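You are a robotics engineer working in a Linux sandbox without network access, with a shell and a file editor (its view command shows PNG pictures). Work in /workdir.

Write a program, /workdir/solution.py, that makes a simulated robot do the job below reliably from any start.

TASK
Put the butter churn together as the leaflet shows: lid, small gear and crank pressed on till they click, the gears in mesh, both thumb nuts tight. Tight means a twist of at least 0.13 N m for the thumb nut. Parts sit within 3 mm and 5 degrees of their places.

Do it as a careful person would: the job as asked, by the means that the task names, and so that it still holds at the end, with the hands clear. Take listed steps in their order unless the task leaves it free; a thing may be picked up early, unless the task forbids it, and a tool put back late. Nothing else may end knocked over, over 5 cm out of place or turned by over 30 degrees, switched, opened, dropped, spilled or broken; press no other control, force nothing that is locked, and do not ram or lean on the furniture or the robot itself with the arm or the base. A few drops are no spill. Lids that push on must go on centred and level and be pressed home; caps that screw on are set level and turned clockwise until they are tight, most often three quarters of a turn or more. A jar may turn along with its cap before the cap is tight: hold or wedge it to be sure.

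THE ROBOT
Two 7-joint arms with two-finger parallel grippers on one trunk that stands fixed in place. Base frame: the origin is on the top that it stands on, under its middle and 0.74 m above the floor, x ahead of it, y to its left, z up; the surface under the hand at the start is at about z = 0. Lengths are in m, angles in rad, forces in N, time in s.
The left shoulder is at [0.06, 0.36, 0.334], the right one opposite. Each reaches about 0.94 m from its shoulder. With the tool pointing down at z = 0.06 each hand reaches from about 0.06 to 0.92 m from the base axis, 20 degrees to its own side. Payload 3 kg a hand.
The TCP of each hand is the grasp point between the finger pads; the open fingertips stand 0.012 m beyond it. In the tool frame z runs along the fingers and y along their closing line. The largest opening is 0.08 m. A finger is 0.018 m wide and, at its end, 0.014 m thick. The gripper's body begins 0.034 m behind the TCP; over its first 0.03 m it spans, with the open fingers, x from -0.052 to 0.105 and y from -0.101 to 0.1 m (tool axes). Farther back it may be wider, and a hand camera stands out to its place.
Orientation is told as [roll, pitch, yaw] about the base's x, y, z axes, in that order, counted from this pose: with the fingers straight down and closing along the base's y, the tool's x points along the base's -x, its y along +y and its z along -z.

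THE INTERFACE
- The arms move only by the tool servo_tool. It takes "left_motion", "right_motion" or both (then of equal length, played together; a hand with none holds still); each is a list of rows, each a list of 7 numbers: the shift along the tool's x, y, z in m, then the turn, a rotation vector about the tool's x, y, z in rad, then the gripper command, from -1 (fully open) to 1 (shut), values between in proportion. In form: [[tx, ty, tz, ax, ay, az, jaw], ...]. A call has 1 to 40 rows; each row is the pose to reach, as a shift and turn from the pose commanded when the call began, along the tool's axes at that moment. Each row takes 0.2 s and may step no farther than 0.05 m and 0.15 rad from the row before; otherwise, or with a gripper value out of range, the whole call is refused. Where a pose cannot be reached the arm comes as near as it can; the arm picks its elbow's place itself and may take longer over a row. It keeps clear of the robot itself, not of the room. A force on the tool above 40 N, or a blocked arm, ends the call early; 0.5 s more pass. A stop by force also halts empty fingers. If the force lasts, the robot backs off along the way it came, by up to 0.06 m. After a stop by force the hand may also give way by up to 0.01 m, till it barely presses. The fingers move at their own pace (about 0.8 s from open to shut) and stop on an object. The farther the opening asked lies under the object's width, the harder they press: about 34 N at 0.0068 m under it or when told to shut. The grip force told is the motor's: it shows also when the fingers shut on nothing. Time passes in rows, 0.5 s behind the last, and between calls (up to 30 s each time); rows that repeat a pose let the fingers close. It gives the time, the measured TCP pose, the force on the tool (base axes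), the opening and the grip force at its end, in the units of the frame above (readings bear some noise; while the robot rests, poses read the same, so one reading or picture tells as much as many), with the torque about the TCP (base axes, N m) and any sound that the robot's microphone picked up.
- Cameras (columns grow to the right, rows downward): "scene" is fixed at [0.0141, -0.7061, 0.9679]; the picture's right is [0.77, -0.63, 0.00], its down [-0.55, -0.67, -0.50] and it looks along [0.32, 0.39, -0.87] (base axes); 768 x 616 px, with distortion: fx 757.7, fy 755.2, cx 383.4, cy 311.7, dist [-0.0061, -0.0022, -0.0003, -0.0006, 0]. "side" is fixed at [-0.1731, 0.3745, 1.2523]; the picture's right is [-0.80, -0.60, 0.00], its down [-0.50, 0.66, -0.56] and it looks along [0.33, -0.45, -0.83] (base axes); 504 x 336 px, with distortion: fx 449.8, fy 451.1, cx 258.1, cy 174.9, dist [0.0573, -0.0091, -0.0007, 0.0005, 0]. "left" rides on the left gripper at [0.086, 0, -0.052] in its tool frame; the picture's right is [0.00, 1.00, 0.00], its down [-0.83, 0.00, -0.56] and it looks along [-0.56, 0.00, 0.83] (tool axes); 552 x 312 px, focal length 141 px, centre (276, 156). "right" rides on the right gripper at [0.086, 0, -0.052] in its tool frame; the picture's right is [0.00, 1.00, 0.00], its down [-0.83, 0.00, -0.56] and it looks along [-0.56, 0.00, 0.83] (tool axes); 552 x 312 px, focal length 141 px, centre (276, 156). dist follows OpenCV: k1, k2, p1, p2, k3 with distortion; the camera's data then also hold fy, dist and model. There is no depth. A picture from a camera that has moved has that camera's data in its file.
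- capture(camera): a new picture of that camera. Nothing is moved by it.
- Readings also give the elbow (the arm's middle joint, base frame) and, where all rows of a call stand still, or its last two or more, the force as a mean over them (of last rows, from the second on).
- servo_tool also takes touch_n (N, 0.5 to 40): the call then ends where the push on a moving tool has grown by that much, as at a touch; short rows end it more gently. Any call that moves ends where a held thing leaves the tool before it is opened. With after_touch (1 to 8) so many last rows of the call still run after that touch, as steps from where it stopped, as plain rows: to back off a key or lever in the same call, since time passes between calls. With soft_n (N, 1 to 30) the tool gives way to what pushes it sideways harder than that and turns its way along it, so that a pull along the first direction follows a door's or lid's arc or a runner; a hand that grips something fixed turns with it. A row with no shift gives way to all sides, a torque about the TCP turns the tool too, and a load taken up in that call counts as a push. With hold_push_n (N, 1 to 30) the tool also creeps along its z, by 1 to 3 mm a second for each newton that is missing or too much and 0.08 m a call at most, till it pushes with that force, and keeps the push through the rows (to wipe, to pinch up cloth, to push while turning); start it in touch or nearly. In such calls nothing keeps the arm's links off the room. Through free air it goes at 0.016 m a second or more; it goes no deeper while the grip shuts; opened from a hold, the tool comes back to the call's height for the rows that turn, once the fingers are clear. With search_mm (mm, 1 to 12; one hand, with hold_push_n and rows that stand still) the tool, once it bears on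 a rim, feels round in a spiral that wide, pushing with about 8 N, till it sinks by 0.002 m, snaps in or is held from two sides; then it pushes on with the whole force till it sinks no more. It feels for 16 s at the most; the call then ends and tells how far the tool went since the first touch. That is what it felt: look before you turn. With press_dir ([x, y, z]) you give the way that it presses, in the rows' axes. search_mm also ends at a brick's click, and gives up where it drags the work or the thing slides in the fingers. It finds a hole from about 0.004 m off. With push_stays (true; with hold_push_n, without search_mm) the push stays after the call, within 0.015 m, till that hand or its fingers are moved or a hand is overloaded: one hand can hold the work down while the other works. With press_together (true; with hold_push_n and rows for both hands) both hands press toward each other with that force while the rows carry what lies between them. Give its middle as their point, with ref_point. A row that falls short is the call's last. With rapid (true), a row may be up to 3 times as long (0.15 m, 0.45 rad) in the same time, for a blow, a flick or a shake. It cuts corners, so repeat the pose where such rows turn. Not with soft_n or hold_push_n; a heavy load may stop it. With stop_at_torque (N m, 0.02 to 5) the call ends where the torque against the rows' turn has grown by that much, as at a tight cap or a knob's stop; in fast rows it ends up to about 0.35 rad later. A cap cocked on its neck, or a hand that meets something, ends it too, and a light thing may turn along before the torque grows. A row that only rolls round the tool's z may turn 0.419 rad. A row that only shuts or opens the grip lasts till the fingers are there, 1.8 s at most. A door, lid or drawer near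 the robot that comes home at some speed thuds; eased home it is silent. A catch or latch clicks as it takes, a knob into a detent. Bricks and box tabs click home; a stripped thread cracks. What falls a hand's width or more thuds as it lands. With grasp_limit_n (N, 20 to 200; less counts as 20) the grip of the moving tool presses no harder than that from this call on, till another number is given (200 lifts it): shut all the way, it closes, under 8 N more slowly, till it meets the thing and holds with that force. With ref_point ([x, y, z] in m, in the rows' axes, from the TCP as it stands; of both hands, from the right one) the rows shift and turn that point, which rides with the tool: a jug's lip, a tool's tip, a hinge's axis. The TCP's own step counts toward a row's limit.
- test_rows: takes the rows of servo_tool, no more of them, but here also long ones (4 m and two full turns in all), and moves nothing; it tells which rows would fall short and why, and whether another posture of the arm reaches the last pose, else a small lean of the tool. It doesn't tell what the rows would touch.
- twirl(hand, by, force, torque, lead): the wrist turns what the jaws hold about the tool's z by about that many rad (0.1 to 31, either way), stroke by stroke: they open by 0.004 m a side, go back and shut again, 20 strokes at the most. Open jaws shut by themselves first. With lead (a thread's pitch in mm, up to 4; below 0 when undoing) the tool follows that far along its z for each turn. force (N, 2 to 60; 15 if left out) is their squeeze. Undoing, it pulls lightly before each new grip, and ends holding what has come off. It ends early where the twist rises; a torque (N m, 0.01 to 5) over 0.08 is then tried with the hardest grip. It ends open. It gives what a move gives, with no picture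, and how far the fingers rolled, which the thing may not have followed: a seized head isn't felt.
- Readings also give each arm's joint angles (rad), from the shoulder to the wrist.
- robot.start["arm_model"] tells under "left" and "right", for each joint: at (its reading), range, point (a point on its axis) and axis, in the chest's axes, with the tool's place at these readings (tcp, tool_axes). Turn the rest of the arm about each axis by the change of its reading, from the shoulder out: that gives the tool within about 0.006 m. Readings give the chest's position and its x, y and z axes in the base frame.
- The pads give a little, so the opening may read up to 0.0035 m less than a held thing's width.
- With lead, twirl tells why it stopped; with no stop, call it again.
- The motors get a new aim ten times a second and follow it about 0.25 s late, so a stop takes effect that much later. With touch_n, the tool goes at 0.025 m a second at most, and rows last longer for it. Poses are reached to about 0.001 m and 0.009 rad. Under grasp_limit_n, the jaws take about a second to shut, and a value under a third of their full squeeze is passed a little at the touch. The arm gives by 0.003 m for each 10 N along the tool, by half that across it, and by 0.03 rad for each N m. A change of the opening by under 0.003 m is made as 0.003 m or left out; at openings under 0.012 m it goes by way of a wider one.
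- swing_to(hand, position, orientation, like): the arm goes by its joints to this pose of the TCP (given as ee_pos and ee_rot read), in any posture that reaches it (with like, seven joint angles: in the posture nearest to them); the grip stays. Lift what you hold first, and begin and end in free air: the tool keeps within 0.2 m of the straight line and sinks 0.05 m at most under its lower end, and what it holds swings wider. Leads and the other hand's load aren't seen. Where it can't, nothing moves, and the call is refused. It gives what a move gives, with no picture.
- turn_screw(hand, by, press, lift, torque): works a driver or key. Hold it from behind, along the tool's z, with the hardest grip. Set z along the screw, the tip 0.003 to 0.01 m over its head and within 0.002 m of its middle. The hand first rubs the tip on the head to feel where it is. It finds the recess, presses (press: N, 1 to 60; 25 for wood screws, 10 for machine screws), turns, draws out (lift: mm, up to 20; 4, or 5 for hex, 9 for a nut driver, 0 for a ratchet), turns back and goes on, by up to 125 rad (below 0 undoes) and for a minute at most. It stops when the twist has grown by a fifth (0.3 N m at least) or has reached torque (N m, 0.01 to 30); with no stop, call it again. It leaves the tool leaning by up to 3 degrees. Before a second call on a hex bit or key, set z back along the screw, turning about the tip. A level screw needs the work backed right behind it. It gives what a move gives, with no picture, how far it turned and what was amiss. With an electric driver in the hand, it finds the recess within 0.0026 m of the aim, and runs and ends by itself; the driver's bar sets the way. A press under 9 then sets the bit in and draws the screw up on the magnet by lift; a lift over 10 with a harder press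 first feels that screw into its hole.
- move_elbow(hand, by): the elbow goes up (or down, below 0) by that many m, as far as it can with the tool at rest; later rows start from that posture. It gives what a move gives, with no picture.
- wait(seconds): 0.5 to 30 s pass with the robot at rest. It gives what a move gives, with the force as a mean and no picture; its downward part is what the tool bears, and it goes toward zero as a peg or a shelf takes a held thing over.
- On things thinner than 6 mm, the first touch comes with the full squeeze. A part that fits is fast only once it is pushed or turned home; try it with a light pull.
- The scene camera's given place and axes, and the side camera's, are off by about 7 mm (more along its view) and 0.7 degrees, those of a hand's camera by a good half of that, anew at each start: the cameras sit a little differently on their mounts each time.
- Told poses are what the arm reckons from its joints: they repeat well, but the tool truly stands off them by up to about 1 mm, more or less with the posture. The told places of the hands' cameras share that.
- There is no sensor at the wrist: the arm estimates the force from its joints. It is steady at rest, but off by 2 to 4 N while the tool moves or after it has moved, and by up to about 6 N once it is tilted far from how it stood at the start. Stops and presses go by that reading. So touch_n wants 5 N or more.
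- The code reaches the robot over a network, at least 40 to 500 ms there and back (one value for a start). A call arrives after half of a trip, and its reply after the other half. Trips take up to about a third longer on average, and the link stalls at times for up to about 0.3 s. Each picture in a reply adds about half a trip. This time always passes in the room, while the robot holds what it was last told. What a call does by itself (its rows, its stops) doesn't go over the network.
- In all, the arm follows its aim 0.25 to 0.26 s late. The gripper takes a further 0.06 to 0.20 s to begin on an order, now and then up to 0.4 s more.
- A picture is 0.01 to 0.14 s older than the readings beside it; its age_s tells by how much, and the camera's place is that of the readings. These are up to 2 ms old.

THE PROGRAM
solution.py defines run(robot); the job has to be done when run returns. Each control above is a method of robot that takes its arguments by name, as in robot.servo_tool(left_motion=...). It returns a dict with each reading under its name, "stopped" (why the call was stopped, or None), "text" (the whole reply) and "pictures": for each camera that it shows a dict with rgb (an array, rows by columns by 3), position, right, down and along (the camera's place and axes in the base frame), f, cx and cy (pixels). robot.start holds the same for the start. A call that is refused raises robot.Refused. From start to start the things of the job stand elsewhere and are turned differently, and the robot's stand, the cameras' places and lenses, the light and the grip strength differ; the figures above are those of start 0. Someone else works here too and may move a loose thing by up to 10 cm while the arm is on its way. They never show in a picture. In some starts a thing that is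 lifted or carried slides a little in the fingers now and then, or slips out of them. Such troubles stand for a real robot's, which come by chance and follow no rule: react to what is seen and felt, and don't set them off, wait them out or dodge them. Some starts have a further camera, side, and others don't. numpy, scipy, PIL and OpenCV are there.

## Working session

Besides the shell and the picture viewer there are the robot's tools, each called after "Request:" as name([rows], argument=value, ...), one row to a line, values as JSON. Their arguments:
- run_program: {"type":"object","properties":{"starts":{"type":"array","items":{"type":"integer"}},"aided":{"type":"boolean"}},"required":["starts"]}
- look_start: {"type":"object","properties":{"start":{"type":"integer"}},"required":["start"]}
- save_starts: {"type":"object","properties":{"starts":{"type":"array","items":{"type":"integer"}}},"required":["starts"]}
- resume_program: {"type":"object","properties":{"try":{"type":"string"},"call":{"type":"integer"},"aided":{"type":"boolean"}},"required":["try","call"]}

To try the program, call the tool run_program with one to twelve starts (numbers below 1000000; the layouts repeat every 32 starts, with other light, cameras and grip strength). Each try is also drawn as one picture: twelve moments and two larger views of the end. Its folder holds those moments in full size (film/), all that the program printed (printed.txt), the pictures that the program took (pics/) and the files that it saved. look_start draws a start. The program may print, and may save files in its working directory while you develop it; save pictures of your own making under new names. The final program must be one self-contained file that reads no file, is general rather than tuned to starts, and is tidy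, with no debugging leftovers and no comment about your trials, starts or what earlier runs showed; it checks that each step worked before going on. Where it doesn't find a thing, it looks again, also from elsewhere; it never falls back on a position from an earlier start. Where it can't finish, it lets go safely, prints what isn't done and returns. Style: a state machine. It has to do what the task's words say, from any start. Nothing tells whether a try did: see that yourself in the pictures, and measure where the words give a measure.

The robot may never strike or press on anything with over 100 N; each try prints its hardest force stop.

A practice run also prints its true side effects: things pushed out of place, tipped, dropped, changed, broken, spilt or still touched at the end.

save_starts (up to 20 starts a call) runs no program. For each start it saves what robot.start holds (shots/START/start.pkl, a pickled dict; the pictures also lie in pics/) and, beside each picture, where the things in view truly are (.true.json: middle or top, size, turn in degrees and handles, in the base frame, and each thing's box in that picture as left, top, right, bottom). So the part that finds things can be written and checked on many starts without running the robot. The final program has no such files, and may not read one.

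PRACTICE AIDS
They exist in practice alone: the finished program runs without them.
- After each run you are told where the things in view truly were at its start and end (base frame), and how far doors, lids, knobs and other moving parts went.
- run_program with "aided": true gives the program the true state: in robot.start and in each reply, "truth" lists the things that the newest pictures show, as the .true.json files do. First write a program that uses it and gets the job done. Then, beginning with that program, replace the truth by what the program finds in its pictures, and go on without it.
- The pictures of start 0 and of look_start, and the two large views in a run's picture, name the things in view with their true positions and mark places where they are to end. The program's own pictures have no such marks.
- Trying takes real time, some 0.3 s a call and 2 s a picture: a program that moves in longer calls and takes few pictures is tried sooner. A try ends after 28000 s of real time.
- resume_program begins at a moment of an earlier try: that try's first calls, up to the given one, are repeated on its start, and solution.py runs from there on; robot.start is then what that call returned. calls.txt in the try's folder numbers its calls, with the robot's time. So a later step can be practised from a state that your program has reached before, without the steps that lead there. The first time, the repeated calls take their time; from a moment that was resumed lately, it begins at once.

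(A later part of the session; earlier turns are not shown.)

```bash
cd /workdir; cat src/i_job.py
```

```text
# ---------------------------------------------------------------- the job

class State(Enum):
    START = auto()
    SURVEY = auto()
    PLAN = auto()
    PICK = auto()
    STAGE = auto()
    AIM = auto()
    SEAT = auto()
    TURN_OVER = auto()
    PRESS = auto()
    MAKE_ROOM = auto()
    TIGHTEN = auto()
    CHECK = auto()
    REGRIP = auto()
    RECOVER = auto()
    FINISH = auto()
    END = auto()


class Job:
    """The state machine. Each state is the method of its name, which returns the next state.

    A part goes through PLAN, PICK, AIM, SEAT and CHECK, by way of STAGE if it must be stood up or passed to the other
    arm, and of PRESS or TIGHTEN if its step says so. Whatever goes wrong leads to RECOVER. Troubles are counted, and
    every state counts a little, so that the machine always comes to an end.
    """

    MOST_TROUBLES = 22
    IF_BLOCKED = {State.PICK: State.PLAN, State.AIM: State.AIM, State.STAGE: State.STAGE}
    TIGHT = 0.13
    PITCH = 1 * MM / (2 * np.pi)

    def __init__(self, robot):
        self.robot = robot
        self.room = Room([Arm(robot, name) for name in ("left", "right")])
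        self.eyes = Eyes(robot, self.room)
        self.planner = Planner(self.room)
        self.done = self.troubles = 0
        self.choice = self.lane = self.berth = self.last_berth = self.part = None
        self.turned = 0.0

    def run(self):
        state = State.START
        while state is not State.END and self.troubles < self.MOST_TROUBLES + 4:
            DEBUG("state", state.name, self.done)
            state = self.advance(state)
            self.troubles += 0.03
            if self.troubles >= self.MOST_TROUBLES and state not in (State.FINISH, State.END):
                state = State.RECOVER
        left = [step.kind.name for step in STEPS[self.done:]]
        print("Not done: " + ", ".join(left) if left else "The butter churn is put together.")

    def advance(self, state):
        """Carries out one state, and tells the next."""
        try:
            return getattr(self, state.name.lower())()
        except Blocked:
            DEBUG("blocked")
            self.troubles += 0.2
            return self.IF_BLOCKED.get(state, State.RECOVER)
        except (Trouble, self.robot.Refused) as trouble:
            print(f"{state.name.lower()}: {trouble}")
            self.troubles += 1
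            return State.RECOVER

    @property
    def step(self):
        return STEPS[self.done]

    @property
    def arm(self):
        return self.lane.arm

    def loose(self, kind):
        return [thing for thing in self.room.things if thing.kind is kind]

    def reach(self, lane):
        """Goes to the top of a lane. One that could not be reached is not chosen again."""
        self.room.barred.append(lane)
        self.room.travel(lane.arm, lane.posture)
        self.lane = lane
        lane.arm.move(lane.top)
        self.room.barred.pop()

    def rise(self):
        """Goes straight up to the height of the lane's top."""
        self.arm.move(shift(z=max(self.lane.top[2, 3] - self.arm.pose[2, 3], 0)) @ self.arm.pose)

    def seat_for(self, pose):
        """The step's place on the churn; a part that may be turned any way stays turned as it is."""
        seat = self.room.churn.pose @ self.step.pose()
        return seat if self.step.kind is BRIDGE else shift(*seat[:3, 3]) @ turn(z=heading(pose))

    def goal(self, rise=0.0):
        """The tool's pose with the held part that high above its place."""
        return shift(z=rise) @ self.seat_for(self.arm.pose @ self.arm.hold) @ inverse(self.arm.hold)

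    def height(self):
        """How high the held part is above its place."""
        return (self.arm.pose @ self.arm.hold)[2, 3] - self.step.seat[2] * MM

    def caught(self):
        return self.height() > self.step.slack * MM

    def slide(self):
        """Looks how the part now sits in the fingers, and tells how far its foot has moved sideways."""
        before = self.arm.pose @ self.arm.hold
        self.eyes.measure_hold(self.arm, self.eyes.look(self.arm))
        return length((self.arm.pose @ self.arm.hold - before)[:2, 3])

    @contextmanager
    def part_on(self):
        """Takes the step's part for a piece of the churn, for a while."""
        try:
            self.room.churn.kind = churn_after(self.done + 1)
            yield self.room.churn
        finally:
            self.room.churn.kind = churn_after(self.done)

    def track(self, view):
        """Follows the churn with the step's part on it, and tells whether it shows. Twisting a nut may turn it."""
        turns = np.array([0, -12, -24] if self.step.thread else [0]) * DEG
        with self.part_on() as churn:
            starts = [churn.turned(angle, self.part.centre) for angle in turns]
            shows = self.eyes.likeliest(churn, [view], starts, 8 * MM)[1] > Eyes.SEEN
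        churn.pose = churn.pose if shows else starts[0]
        DEBUG("track", shows, ((self.seat_for(self.part.pose) - self.part.pose)[:2, 3] / MM).round(1), round(heading(churn.pose) / DEG, 1))
        self.part.pose = self.seat_for(self.part.pose)
        return shows

    def let_go(self):
        self.part = Thing(self.arm.load.kind, self.arm.pose @ self.arm.hold)
        self.arm.relax()
        self.arm.open(self.arm.grip.opening)

    def take(self, thing, grip, pose):
        """Comes down to a thing and shuts the fingers, which draw it to their middle."""
        arm = self.arm
        arm.settle(shift(z=0.025) @ pose)
        touched = arm.probe(pose, 9, 4 * MM)
        if arm.miss(pose) > (2.5 if touched else 4) * MM:
            raise Trouble(f"the hand did not get down to the {thing.kind.name}")
        arm.shut()
        hold = inverse(arm.pose) @ thing.pose
        arm.hold, arm.grip = shift(y=-apply(hold, np.array(grip.point) * MM)[1]) @ hold, grip
        DEBUG("take", round(arm.gap / MM, 1), (arm.hold[:3, 3] / MM).round(1))
        if abs(arm.gap - grip.width * MM) > 2 * MM:
            raise Trouble(f"the fingers did not close on the {thing.kind.name}")
        arm.load = thing

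    # ------------------------------------------------------------ states

    def start(self):
        """Raises the hands above everything, and finds the table; at a further try, with new pictures as well."""
        room = self.room
        for arm in room.arms:
            if arm.pose[2, 3] < 0.33:
                arm.move(shift(z=0.34 - arm.pose[2, 3]) @ arm.pose)
            arm.parked = arm.posture
        further = [self.eyes.look(arm) for arm in room.arms if self.troubles]
        room.table = find_table(self.eyes.first + further, room.arms)
        for arm in room.arms[::-1]:
            room.park(arm, room.table.pose[:3, 3])
        return State.SURVEY

    def survey(self):
        """Finds all things. If the step's part is missing after a visit to the churn, it may have stayed there."""
        room, churn = self.room, churn_after(self.done)
        missing = self.eyes.survey(kinds_after(self.done))
        stayed = self.last_berth and self.step.kind in missing
        if stayed and churn in missing:
            churn, missing = churn_after(self.done + 1), self.eyes.find(kinds_after(self.done + 1))
        DEBUG("mounts", [arm.mount for arm in self.room.arms])
        DEBUG("survey", str([kind.name for kind in missing]), [(t.kind.name, t.pose) for t in self.room.things])
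        if LEAFLET in missing or churn in missing:
            raise Trouble("the jar or the leaflet was not found")
        room.churn = self.loose(churn)[0]
        room.churn.kind, room.churn.margin = churn_after(self.done), 2 * MM
        if stayed:
            self.berth = self.last_berth
            return State.REGRIP
        return State.PLAN

    def plan(self):
        """Chooses the arm and the grasp for the next part."""
        if self.done == len(STEPS):
            return State.FINISH
        if not self.loose(self.step.kind):
            self.troubles += 2
            raise Trouble(f"the {self.step.kind.name} was not found")
        self.choice = self.planner.choose(self.step, self.loose(self.step.kind))
        self.berth, self.turned = None, 0.0
        self.choice.lane.arm.sounds = ""
        return State.PICK

    def pick(self):
        """Goes to the part, looks at it from above and again from close by, and lifts it."""
        thing, grip, lane = self.choice.thing, self.choice.grip, self.choice.lane
        lane.arm.open(grip.opening)
        self.reach(lane)
        planned = thing.pose
        if not self.eyes.review(self.arm, thing):
            return State.PLAN
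        for _ in range(3):
            self.arm.move(shift(z=HOVER) @ follow(lane.pose, grip, planned, thing.pose))
            view = self.eyes.look(self.arm)
            way = self.eyes.locate(thing, view)
            if way > 8 * MM:
                self.rise()
                return State.PLAN
            if way < 2.5 * MM:
                break
        if thing.kind in (NUT, SMALL_GEAR):  # DEBUG
            DEBUG("gearlike", thing.kind.name, round(self.eyes.gear_like(thing, [view]), 2))
        try:
            self.take(thing, grip, follow(lane.pose, grip, planned, thing.pose))
        except Trouble:
            self.eyes.doubt(thing, view)
            raise
        self.choice.lane.pose = self.arm.pose
        self.room.things.remove(thing)
        self.rise()
        return State.AIM if self.choice.direct else State.STAGE

    def stage(self):
        """Stands the held part up where it can be taken for its step."""
        arm = self.arm
        self.eyes.measure_hold(arm, self.eyes.look(arm))
        lane = self.planner.way_on(self.step, arm)
        self.reach(lane)
        if not self.eyes.review(arm, None):
            return State.STAGE
        self.set_down(lane.pose)
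        self.part.pose = self.part.kind.settle(self.part.pose)[0]
        self.room.things.append(self.part)
        self.rise()
        return State.PLAN

    def set_down(self, pose):
        self.arm.move(shift(z=0.025) @ pose)
        if not self.arm.probe(shift(z=-0.012) @ pose, 6, 2 * MM):
            raise Trouble("the table was not felt under the part")
        self.let_go()

    def aim(self):
        """Brings the held part over its place, by looking at both in the same picture."""
        arm, step, churn = self.arm, self.step, self.room.churn
        lane = self.planner.fitting(arm, step, arm.grip, arm.hold)
        if lane is None:
            return State.STAGE
        self.reach(lane)
        self.berth = self.last_berth = lane
        if not self.eyes.review(arm, churn):
            return State.AIM
        rise = (step.entry - step.seat[2]) * MM + LOOK_RISE
        for _ in range(3):
            arm.settle(self.goal(rise))
            view = self.eyes.look(arm)
            self.eyes.measure_hold(arm, view)
            if self.eyes.locate(churn, view) > 8 * MM:
                self.rise()
                return State.AIM
            DEBUG("aim", ((self.goal(rise) - arm.pose)[:3, 3] / MM).round(1))
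            if arm.miss(self.goal(rise)) < 1.5 * MM:
                arm.settle(self.goal(rise - 0.01))
                return State.SEAT
        raise Trouble(f"the {step.kind.name} does not stay put in the fingers")

    def seat(self):
        """Lowers the part. Where it catches on the way, the hand feels round for the hole, or rocks it into mesh.

        The lid gives the churn its heading, and feeling round may drag the churn along.
        """
        arm, step, churn = self.arm, self.step, self.room.churn
        if step.kind is LID:
            churn.pose = shift(*churn.pose[:3, 3]) @ turn(z=heading(arm.pose @ arm.hold))
        rock = [(0, 0, 0, 0, 0, angle) for angle in 0.05 * np.r_[1:4, 4:-4:-1, -4:1]]
        for attempt, width in enumerate((4, 4, 6, 8, None)):
            arm.probe(shift(z=-self.height() - 7 * MM) @ arm.pose, 10, 2.5 * MM)
            DEBUG("seat", step.kind.name, round(self.height() / MM, 1), round(arm.push))
            slide = self.slide() if self.caught() and not attempt else 0.0
            if self.height() < -5 * MM:
                self.berth = None
                raise Trouble(f"the churn is not under the {step.kind.name}")
            if step.thread and not self.turned and self.height() < 2 * MM:
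                return State.TURN_OVER
            if not self.caught():
                churn.pose = shift(*(arm.pose - self.goal())[:2, 3]) @ churn.pose
                return State.PRESS if step.clicks else State.TIGHTEN if step.thread else State.CHECK
            if slide > 2 * MM:
                self.rise()
                return State.AIM
            if step.kind is LARGE_GEAR and self.height() < 12 * MM:
                arm.play(rock, hold_push_n=6)
            elif width:
                arm.play([np.zeros(6)] * 3, hold_push_n=6, search_mm=width)
            arm.relax()
        raise Trouble(f"the {step.kind.name} does not go on")

    def turn_over(self):
        """A nut that slides down its post without meeting the thread is upside down; it goes back to the table."""
        arm = self.arm
        arm.hold = inverse(arm.pose) @ self.seat_for(arm.pose @ arm.hold) @ NUT.rests[-1]
        self.berth = self.last_berth = None
        self.rise()
        return State.STAGE

    def press(self):
        """Presses ever harder till the click is heard."""
        arm = self.arm
        for force in (28, 35, 39):
            if "snap" not in arm.sounds:
                arm.relax()
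                arm.probe(shift(z=-0.02) @ arm.pose, force, MM)
                DEBUG("press", round(self.height() / MM, 1), round(arm.push), arm.sounds)
        if "snap" not in arm.sounds:
            raise Trouble(f"the {self.step.kind.name} did not click")
        return State.MAKE_ROOM if self.step.kind is LID else State.CHECK

    def make_room(self):
        """Slides the churn a little by its lid, if a part stands too close beside it to be taken."""
        arm, churn = self.arm, self.room.churn
        arm.relax()
        slide, before = self.planner.way_out(arm), arm.pose
        if slide is not None:
            arm.probe(slide @ before, 15, 4 * MM)
            churn.pose = shift(*(arm.pose - before)[:2, 3]) @ churn.pose
        return State.CHECK

    def tighten(self):
        """Turns the nut in long strokes while it runs free, then in short ones till they keep ending in a firm twist.

        One reading of the twist is too rough to go by, so what the readings exceed a tight twist by is added up.
        """
        arm, sweep, thread = self.arm, min(self.lane.sweep, 4.9), self.step.thread * MM / self.PITCH
        self.let_go()
        yaw = heading(arm.pose @ DOWN)
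        excess, twist, stopped, mark = 0.0, 0.0, False, self.turned
        while excess < 2 * self.TIGHT:
            if self.turned > 1.6 * thread:
                raise Trouble("the thumb nut does not get tight")
            free = 0 if stopped or excess or twist > 0.75 * self.TIGHT else 0.88 * thread - self.turned
            angle = min(sweep, free) if free > 0.4 else 0.15 if twist > 1.5 * self.TIGHT else 0.35
            self.track(self.eyes.look(arm))
            start = grasp_pose(Thing(NUT, shift(z=1.5 * MM) @ self.part.pose), arm.grip, yaw, 0.0)
            arm.settle(start @ turn(z=self.turned - mark))
            if self.turned - mark + angle > sweep:
                arm.roll(mark - self.turned)
                arm.settle(start)
                mark = self.turned
            if free > 0.4:
                twist, stopped = self.stroke(angle, 0.3, 4 * MM, stop_at_torque=0.22)
            else:
                twist, stopped = self.stroke(angle, 0.075, 9.5 * MM)
            excess = max(excess + min(twist - self.TIGHT, 1.5 * self.TIGHT), 0)
        return State.CHECK

    def stroke(self, angle, pace, depth, **options):
        """Shuts the fingers, bears down so that the jar stays put, rolls the hand and lets go.

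        Tells the twist that the fingers held at the end, and whether the stroke was cut short. The reading has an
        error that changes with every move of the arm, so the twist is what it loses as the fingers open.
        """
        arm, before = self.arm, self.arm.posture[6]
        down = [(0, 0, z, 0, 0, 0, 0.0) for z in np.linspace(0, depth, int(depth / 0.003) + 1)]
        rolls = [(0, 0, depth, 0, 0, roll) for roll in np.linspace(0, angle, int(angle / pace) + 2)[1:]]
        stopped = arm.play(down + rolls, **options)
        self.turned += abs(arm.posture[6] - before)
        gap, twist = arm.gap, arm.twist
        DEBUG("push", round(arm.push), round(arm.pose[2, 3] / MM, 1))
        arm.open(arm.grip.opening)
        twist -= arm.twist
        DEBUG("stroke", round(self.turned, 1), stopped, round(twist, 2), round(gap / MM, 1), round(arm.pose[2, 3] / MM, 1))
        if not stopped:
            arm.play([(0, 0, -depth, 0, 0, 0)])
        if abs(gap - arm.grip.width * MM) > 2 * MM:
            raise Trouble("the thumb nut is not between the fingers")
        return twist, stopped

    def inspect(self):
        """Looks at the churn from above the part's place, and tells how high the part sits there."""
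        view = self.eyes.look(self.arm)
        height = self.eyes.height_of(self.part, view) if self.track(view) else None
        if height is None:
            raise Trouble(f"the {self.step.kind.name} does not show in its place")
        return height

    def check(self):
        """Lets go, and looks whether the part sits in its place."""
        if self.arm.load:
            self.let_go()
        self.arm.move(shift(z=0.04) @ self.arm.pose)
        if self.inspect() > 2.8 * MM:
            raise Trouble(f"the {self.step.kind.name} sits too high")
        self.rise()
        self.done, self.berth, self.last_berth = self.done + 1, None, None
        self.room.churn.kind, self.room.barred = churn_after(self.done), []
        return State.PLAN

    def regrip(self):
        """Takes hold again of a part that may have stayed on the churn; a round one from whichever side is best."""
        arm, berth, self.berth = self.berth.arm, self.berth, None
        arm.open(arm.grip.opening)
        self.reach(berth)
        with self.part_on() as churn:
            self.eyes.locate(churn, self.eyes.look(arm))
        if self.step.kind is LID:
            arm.hold = inverse(arm.pose) @ shift(*(arm.pose @ arm.hold)[:3, 3]) @ turn(z=heading(churn.pose))
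        elif not self.step.kind.symmetry:
            berth = self.planner.fitting(arm, self.step, arm.grip, arm.hold) or berth
            self.reach(berth)
        self.part = Thing(self.step.kind, self.seat_for(arm.pose @ arm.hold))
        arm.move(self.goal(0.06))
        height = max(self.inspect(), 0.0)
        self.part.pose = shift(z=height) @ self.part.pose
        self.berth = berth
        self.take(self.part, arm.grip, self.goal(height))
        return State.SEAT

    def recover(self):
        """Frees the hand: a part that is nearly home stays there, any other goes back to where it was taken."""
        if self.lane:
            arm = self.arm
            arm.note(self.robot.wait(seconds=1.0))
            if arm.load and arm.gap < 3 * MM:
                arm.load = None
            else:
                self.room.barred.append(self.lane)
            if arm.load and not (self.berth and self.height() < 8 * MM):
                arm.grip, self.berth = replace(arm.grip, width=arm.gap / MM), None
                self.rise()
                self.reach(self.choice.lane)
                self.set_down(self.choice.lane.pose)
            arm.open(arm.gap + SPARE)
            self.rise()
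            self.lane = None
        if self.troubles >= self.MOST_TROUBLES or self.done == len(STEPS):
            return State.FINISH
        return State.REGRIP if self.berth else State.SURVEY if self.room.table else State.START

    def finish(self):
        """Takes the hands well away; they are above everything as it is."""
        for arm in self.room.arms:
            with suppress(Blocked):
                self.room.swing(arm, arm.parked)
        return State.END


def run(robot):
    Job(robot).run()
```

```bash
cd /workdir; cat src/b_shapes.py
```

```text
# ---------------------------------------------------------------- shapes

def _outside(*excess):
    """Signed distance from how far a point exceeds each of a solid's bounds."""
    excess = np.stack(excess)
    return np.sqrt((np.maximum(excess, 0) ** 2).sum(0)) + np.minimum(excess.max(0), 0)


def _slab(origin, rays, low, high):
    """Where rays enter and leave the space between two bounds."""
    rays = np.where(np.abs(rays) < 1e-9, 1e-9, rays)
    to_low, to_high = (low - origin) / rays, (high - origin) / rays
    return np.minimum(to_low, to_high), np.maximum(to_low, to_high)


def _line(start, end, step):
    """Points along an edge, each with the edge's direction."""
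    start, end = np.asarray(start), np.asarray(end)
    count = int(length(end - start) / step) + 1
    shares = (np.arange(count)[:, None] + 0.5) / count
    return np.c_[start + shares * (end - start), np.tile(unit(end - start), (count, 1))]


class Round:
    """An upright cylinder. Its edges that show are named by b(ottom), s(ides) and t(op)."""

    def __init__(self, radius, bottom, top, colour=None, edges="bst", x=0.0, y=0.0):
        self.radius, self.colour, self.edges = radius * MM, colour, edges
        self.low, self.high = np.array([(x - radius, y - radius, bottom), (x + radius, y + radius, top)]) * MM

    @property
    def middle(self):
        return (self.low + self.high)[:2] / 2

    def corners(self):
        return np.vstack([(*self.middle, z) + self.radius * OUTWARDS for z in (self.low[2], self.high[2])])

    def distance(self, p):
        return _outside(length(p[..., :2] - self.middle) - self.radius,
                        np.maximum(self.low[2] - p[..., 2], p[..., 2] - self.high[2]))

    def hit(self, origin, rays):
        start = origin[:2] - self.middle
        speed = (rays[:, :2] ** 2).sum(1) + 1e-12
        nearest = -(rays[:, :2] @ start) / speed
        half = nearest ** 2 - (start @ start - self.radius ** 2) / speed
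        enter, leave = _slab(origin[2], rays[:, 2], self.low[2], self.high[2])
        enter = np.maximum(enter, nearest - np.sqrt(np.abs(half)))
        leave = np.minimum(leave, nearest + np.sqrt(np.abs(half)))
        return np.where((half > 0) & (enter < leave) & (enter > 0), enter, np.inf)

    def outline(self, eye, step):
        angles = np.linspace(0, 2 * np.pi, int(2 * np.pi * self.radius / step) + 4, endpoint=False)
        cos, sin = np.cos(angles), np.sin(angles)
        ring = self.middle + self.radius * np.c_[cos, sin]
        rows = [np.c_[ring, 0 * cos + z, -sin, cos, 0 * cos]
                for z, name in ((self.low[2], "b"), (self.high[2], "t")) if name in self.edges]
        x, y = eye[:2] - self.middle
        if "s" in self.edges and np.hypot(x, y) > self.radius:
            for angle in np.arctan2(y, x) + np.array([-1, 1]) * np.arccos(self.radius / np.hypot(x, y)):
                foot = self.middle + self.radius * np.array([np.cos(angle), np.sin(angle)])
                rows.append(_line([*foot, self.low[2]], [*foot, self.high[2]], step))
        return rows


class Block:
    """A box along its part's axes. Its edges that show are named as a cylinder's."""

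    def __init__(self, xs, ys, zs, colour=None, edges="bst"):
        self.low, self.high = np.array([xs, ys, zs]).T * MM
        self.colour, self.edges = colour, edges

    def corners(self):
        return grid(*np.c_[self.low, self.high])

    def distance(self, p):
        return _outside(*np.moveaxis(np.maximum(self.low - p, p - self.high), -1, 0))

    def hit(self, origin, rays):
        enter, leave = _slab(origin, rays, self.low, self.high)
        enter = enter.max(1)
        return np.where((enter < leave.min(1)) & (enter > 0), enter, np.inf)

    def outline(self, eye, step):
        (x0, y0, z0), (x1, y1, z1) = self.low, self.high
        corners = [(x0, y0), (x1, y0), (x1, y1), (x0, y1)]
        return [_line(start, end, step) for a, b in zip(corners, corners[1:] + corners[:1])
                for name, start, end in (("b", (*a, z0), (*b, z0)), ("s", (*a, z0), (*a, z1)),
                                         ("t", (*a, z1), (*b, z1))) if name in self.edges]


class Balls:
    """A set of spheres (x, y, z, radius)."""

    colour = None

    def __init__(self, spheres):
        self.centres, self.radii = spheres[:, :3], spheres[:, 3]
        self.low = (self.centres - self.radii[:, None]).min(0)
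        self.high = (self.centres + self.radii[:, None]).max(0)

    def distance(self, p):
        return (cdist(p, self.centres) - self.radii).min(1)

    def hit(self, origin, rays):
        offsets = self.centres - origin
        nearest = rays @ offsets.T
        half = nearest ** 2 - (offsets ** 2).sum(1) + self.radii ** 2
        enter = nearest - np.sqrt(np.abs(half))
        return np.where((half > 0) & (enter > 0), enter, np.inf).min(1)


class Shape:
    """Solids that move together."""

    def __init__(self, *solids):
        self.solids = solids
        self.bounds = Block(*np.c_[np.min([s.low for s in solids], 0), np.max([s.high for s in solids], 0)] / MM)

    def distance(self, pose, points, limit=np.inf):
        """How far the points are from it; beyond the limit, a lower bound will do."""
        local = apply(inverse(pose), points)
        distances = self.bounds.distance(local)
        near = distances < limit
        if near.any():
            distances[near] = np.min([solid.distance(local[near]) for solid in self.solids], 0)
        return distances

    def hit(self, pose, origin, rays, through=()):
        """How far rays of unit length go before they meet it; they go through solids of the given colours."""
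        origin, rays = apply(inverse(pose), origin), rays @ pose[:3, :3]
        enter, leave = _slab(origin, rays, self.bounds.low, self.bounds.high)
        near = enter.max(1) <= leave.min(1)
        depths = np.full(len(rays), np.inf)
        for solid in self.solids:
            if solid.colour not in through:
                depths[near] = np.minimum(depths[near], solid.hit(origin, rays[near]))
        return depths

    def spheres(self):
        """Spheres that cover it roughly."""
        size = self.bounds.high - self.bounds.low
        counts = np.ceil(size / max(0.02, size.max() / 5))
        centres = self.bounds.low + (grid(*map(np.arange, counts)) + 0.5) * size / counts
        radius = 0.6 * (size / counts).max()
        centres = centres[self.distance(np.eye(4), centres) < radius]
        return np.c_[centres, np.full(len(centres), radius)]


# ---------------------------------------------------------------- the parts and their places

SPARE = 12.5 * MM


@dataclass
class Grip:
    """Where the middle of the pads goes, and the closing line; without one, any way round the part's axis.

    Not with every grip can the part be put on, or be taken when it has fallen over.
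    """
    point: tuple
    width: float
    across: tuple = None
    fits: bool = True
    fallen: bool = True

    @property
    def opening(self):
        """How wide the fingers open for it."""
        return self.width * MM + SPARE

    def line(self, pose):
        """The closing line on a part in that pose, or None if any will do."""
        if self.across:
            return pose[:3, :3] @ self.across
        return np.cross(pose[:3, 2], (0, 0, 1)) if abs(pose[2, 2]) < 0.9 else None


class Kind(Shape):
    """A part: its solids, its grips and how it may rest.

    Each tilt at rest is given in degrees, between the least and the most tilt from which it surely settles so.
    The symmetry is how often it looks the same in a full turn about its axis; zero stands for a round part.
    """

    def __init__(self, name, solids, grips=(), tilts=((0, 0, 20),), symmetry=0, twist=0):
        super().__init__(*solids)
        self.name, self.grips, self.symmetry = name, grips, symmetry
        self.corners = np.vstack([solid.corners() for solid in solids])
        self.middle = (self.bounds.low + self.bounds.high) / 2
        self.size = length(self.bounds.high - self.bounds.low)
        self.basins = np.abs(tilts) * DEG
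        rests = [turn(x=rest * DEG) @ turn(z=twist * DEG) for _, rest, _ in tilts]
        self.rests = [self.lowering(rest) @ rest for rest in rests]

    def lowering(self, pose):
        """The shift that brings it from that pose down to the table."""
        return shift(z=-apply(pose, self.corners)[:, 2].min())

    def settle(self, pose):
        """The pose in which it comes to rest when let go in that one, and whether that outcome is sure."""
        excess, rest = min((max(least - tilt(pose), tilt(pose) - most), rest) for least, rest, most in self.basins)
        tipping = turn(*unit(np.cross((0, 0, 1), pose[:3, 2])) * (rest - tilt(pose)))
        pose = about(apply(pose, self.middle), tipping) @ pose
        return self.lowering(pose) @ pose, excess < 0.5 * DEG

    @cached_property
    def samples(self):
        """Points spread through its solids, by colour; the larger a solid looks, the more it has. A lid hides glass."""
        spread = (np.arange(1, 200)[:, None] * (0.8192, 0.671, 0.5497) + 0.5) % 1
        found = {}
        for solid in self.solids:
            size = np.sort(solid.high - solid.low)
            points = solid.low + spread * (solid.high - solid.low)
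            count = int(min(np.sqrt(size[1] * size[2]), 0.15) / MM / 2)
            points = points[solid.distance(points) < -min(size[0] / 5, 2 * MM)][:count]
            if solid.colour:
                found[solid.colour] = np.vstack([found.get(solid.colour, points[:0]), points])
        return {colour: points for colour, points in found.items() if colour != "glass" or "pale" not in found}


def _at_posts(radius, bottom, top, colour=None, edges="t"):
    return [Round(radius, bottom, top, colour, edges, x) for x in (-42, 42)]


AXIS = (0, 0, 1)
LEAFLET_HEIGHT = 0.265
LEAFLET = Kind(
    "leaflet", [Block((-210, 210), (-3, 3), (0, 328), "pale"), Block((-210, 210), (0, 70), (60, 290))],
    tilts=[(-36, -36, -36)], symmetry=1)
JAR = Kind("jar", [Round(58, 0, 125, "glass"), Round(54, 8, 125, "glass", "t")])
PADDLE = Kind(
    "paddle",
    [Block((-51.5, 51.5), (-3, 3), (0, 62), "wood"), Block((-3, 3), (-51.5, 51.5), (0, 62), "wood"),
     Round(4, 62, 147.5, "steel", "st")],
    [Grip((0, 0, 133), 8)],
    [(0, 0, 23), (80, 90, 95), (105, 112, 120)], symmetry=4, twist=45)
LID = Kind(
    "lid",
    [Round(60.8, 8, 12.5, "pale", "t"), Round(54, 0, 8, edges=""), Round(11.2, 12.5, 20, "brass", "b"),
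     Round(11.9, 20, 24.9, "brass", "st"), Round(4.4, 20, 25, edges="t"), Round(7.9, 13, 24.6, "brass", y=36),
     Round(3, 25, 43, "steel", "st", y=36), *_at_posts(2.9, 13, 67.5, "steel", "st")],
    [Grip((0, 0, 21.7), 23)], symmetry=1)
SMALL_GEAR = Kind(
    "small gear",
    [Round(13, 0, 8, "brass", "b"), Round(7.7, 8, 16.2, "brass", "st"), Round(4, 0, 16.1, edges="bt")],
    [Grip((0, 0, 16), 15, fallen=False), Grip((0, 0, 4), 25.5, fits=False), Grip((0, 0, 8), 16, AXIS, fits=False)],
    [(0, 0, 50), (78, 90, 94), (116, 124, 140), (160, 180, 180)])
LARGE_GEAR = Kind(
    "large gear",
    [Round(24.5, 0, 8, "red"), Round(9, 8, 20, "red", "s"), Round(9, 20, 45.6, "steel"),
     Round(7.1, 45.6, 47.4, edges="t"), Round(4.9, 47.4, 56.3, "steel", "st")],
    [Grip((0, 0, 39), 17.5)],
    [(0, 0, 45), (95, 112.5, 125)])
SLEEVE = Kind(
    "sleeve",
    [Round(7.7, 0, 31.9, "black"), Round(3.7, 0, 31.9, edges="bt")],
    [Grip((0, 0, 29), 15), Grip((0, 0, 16), 31.5, AXIS, fits=False)],
    [(0, 0, 15), (60, 90, 120)])
BRIDGE = Kind(
    "bridge",
    [Block((-54, 54), (-11, 11), (0, 9), "green"), Block((-16, 16), (11, 52), (0, 9), "green"),
     Round(12.3, 0, 9, edges="t", y=36), Round(9.4, 0, 9, edges="t", y=36),
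     *_at_posts(6.1, 0, 9.1), *_at_posts(3.1, 0, 9.1)],
    [Grip((0, 20.5, 8.7), 62.5, (0, 1, 0)), Grip((0, 26, 8.7), 31.5, (1, 0, 0))], symmetry=1)
NUT = Kind(
    "thumb nut",
    [Round(12.1, 3.7, 13, "brass"), Round(7, 0, 3.7, "brass", "bs"), Round(3, 0, 13, edges="bt")],
    [Grip((0, 0, 10.2), 24), Grip((0, 0, 6.5), 12.5, AXIS, fits=False)],
    [(0, 0, 50), (75, 90, 111), (135, 180, 180)])
CRANK = Kind(
    "crank",
    [Round(11.2, 20, 34, "wood", "s", 57.5), Round(6.5, 4, 39, "wood", "", 57.5), Round(9.9, 0, 15.7, "steel"),
     Block((0, 64), (-7, 7), (0, 4), "steel")],
    [Grip((0, 0, 10.7), 20, (0, 1, 0)), Grip((57.5, 0, 28), 21, (1, 0, 0), fits=False)],
    [(66, 81, 96), (-66, -81, -96), (0, 0, 30)], symmetry=1)


@dataclass
class Step:
    """A step of the leaflet.

    The seat is the place of the part's foot in the churn's frame, and the entry its height where the part first meets
    the churn. A part that stops short of its seat by more than the slack is caught on something.
    """
    kind: Kind
    seat: tuple
    entry: float
    slack: float = 3.5
    clicks: bool = False
    thread: float = 0.0

    def pose(self):
        return shift(*np.array(self.seat) * MM)


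STEPS = [Step(PADDLE, (0, 0, 8), 125),
         Step(LID, (0, 0, 117), 156, slack=6, clicks=True),
         Step(SMALL_GEAR, (0, 0, 143), 156, clicks=True),
         Step(LARGE_GEAR, (0, 36, 142), 161),
         Step(SLEEVE, (42, 0, 130), 185),
         Step(SLEEVE, (-42, 0, 130), 185),
         Step(BRIDGE, (0, 0, 162), 199),
         Step(NUT, (42, 0, 171), 185, slack=9.5, thread=6),
         Step(NUT, (-42, 0, 171), 185, slack=9.5, thread=6),
         Step(CRANK, (0, 36, 190), 199, clicks=True)]


def moved(solid, offset):
    twin = copy(solid)
    twin.low, twin.high = solid.low + offset, solid.high + offset
    return twin


@cache
def churn_after(count):
    """The jar with that many parts on. Of the paddle, which may stand turned any way, it has the shaft alone."""
    solids = [moved(solid, step.pose()[:3, 3]) for step in STEPS[:count]
              for solid in (step.kind.solids[-1:] if step.kind is PADDLE else step.kind.solids)]
    return Kind("churn", [*solids[1:], *JAR.solids, *solids[:1]], symmetry=int(count > 1))


def kinds_after(count):
    """The things on the table once that many parts are on, the easiest to tell first."""
    order = [LEAFLET, PADDLE, LID, churn_after(count), LARGE_GEAR, BRIDGE, CRANK, SLEEVE, NUT, SMALL_GEAR]
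    return sorted([LEAFLET, churn_after(count)] + [step.kind for step in STEPS[count:]], key=order.index)


@dataclass(eq=False)
class Thing:
    """A shape at a place, the room that the arms leave round it, and how often the eyes have revised how it rests."""
    kind: Shape
    pose: np.ndarray
    margin: float = 0.006
    revisions: int = 0

    @property
    def upright(self):
        return self.pose[2, 2] > 0.99

    @property
    def centre(self):
        return apply(self.pose, self.kind.middle)

    def turned(self, angle, pivot=None):
        """Its pose after a turn on the table, about its centre or another point."""
        return about(self.centre if pivot is None else pivot, turn(z=angle)) @ self.pose

    def way_from(self, pose):
        """How far it has come from that pose, with any turn that shows."""
        axes = [0, 2] if self.kind.symmetry == 1 else [2]
        return length(self.centre - apply(pose, self.kind.middle)) + 0.03 * length((self.pose - pose)[:3, axes].T).max()

    def rim(self):
        """The points of its footprint that lie farthest out, all the way round."""
        footprint = apply(self.pose, self.kind.corners) * (1, 1, 0)
        return footprint[(footprint @ OUTWARDS.T).argmax(0)]
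```

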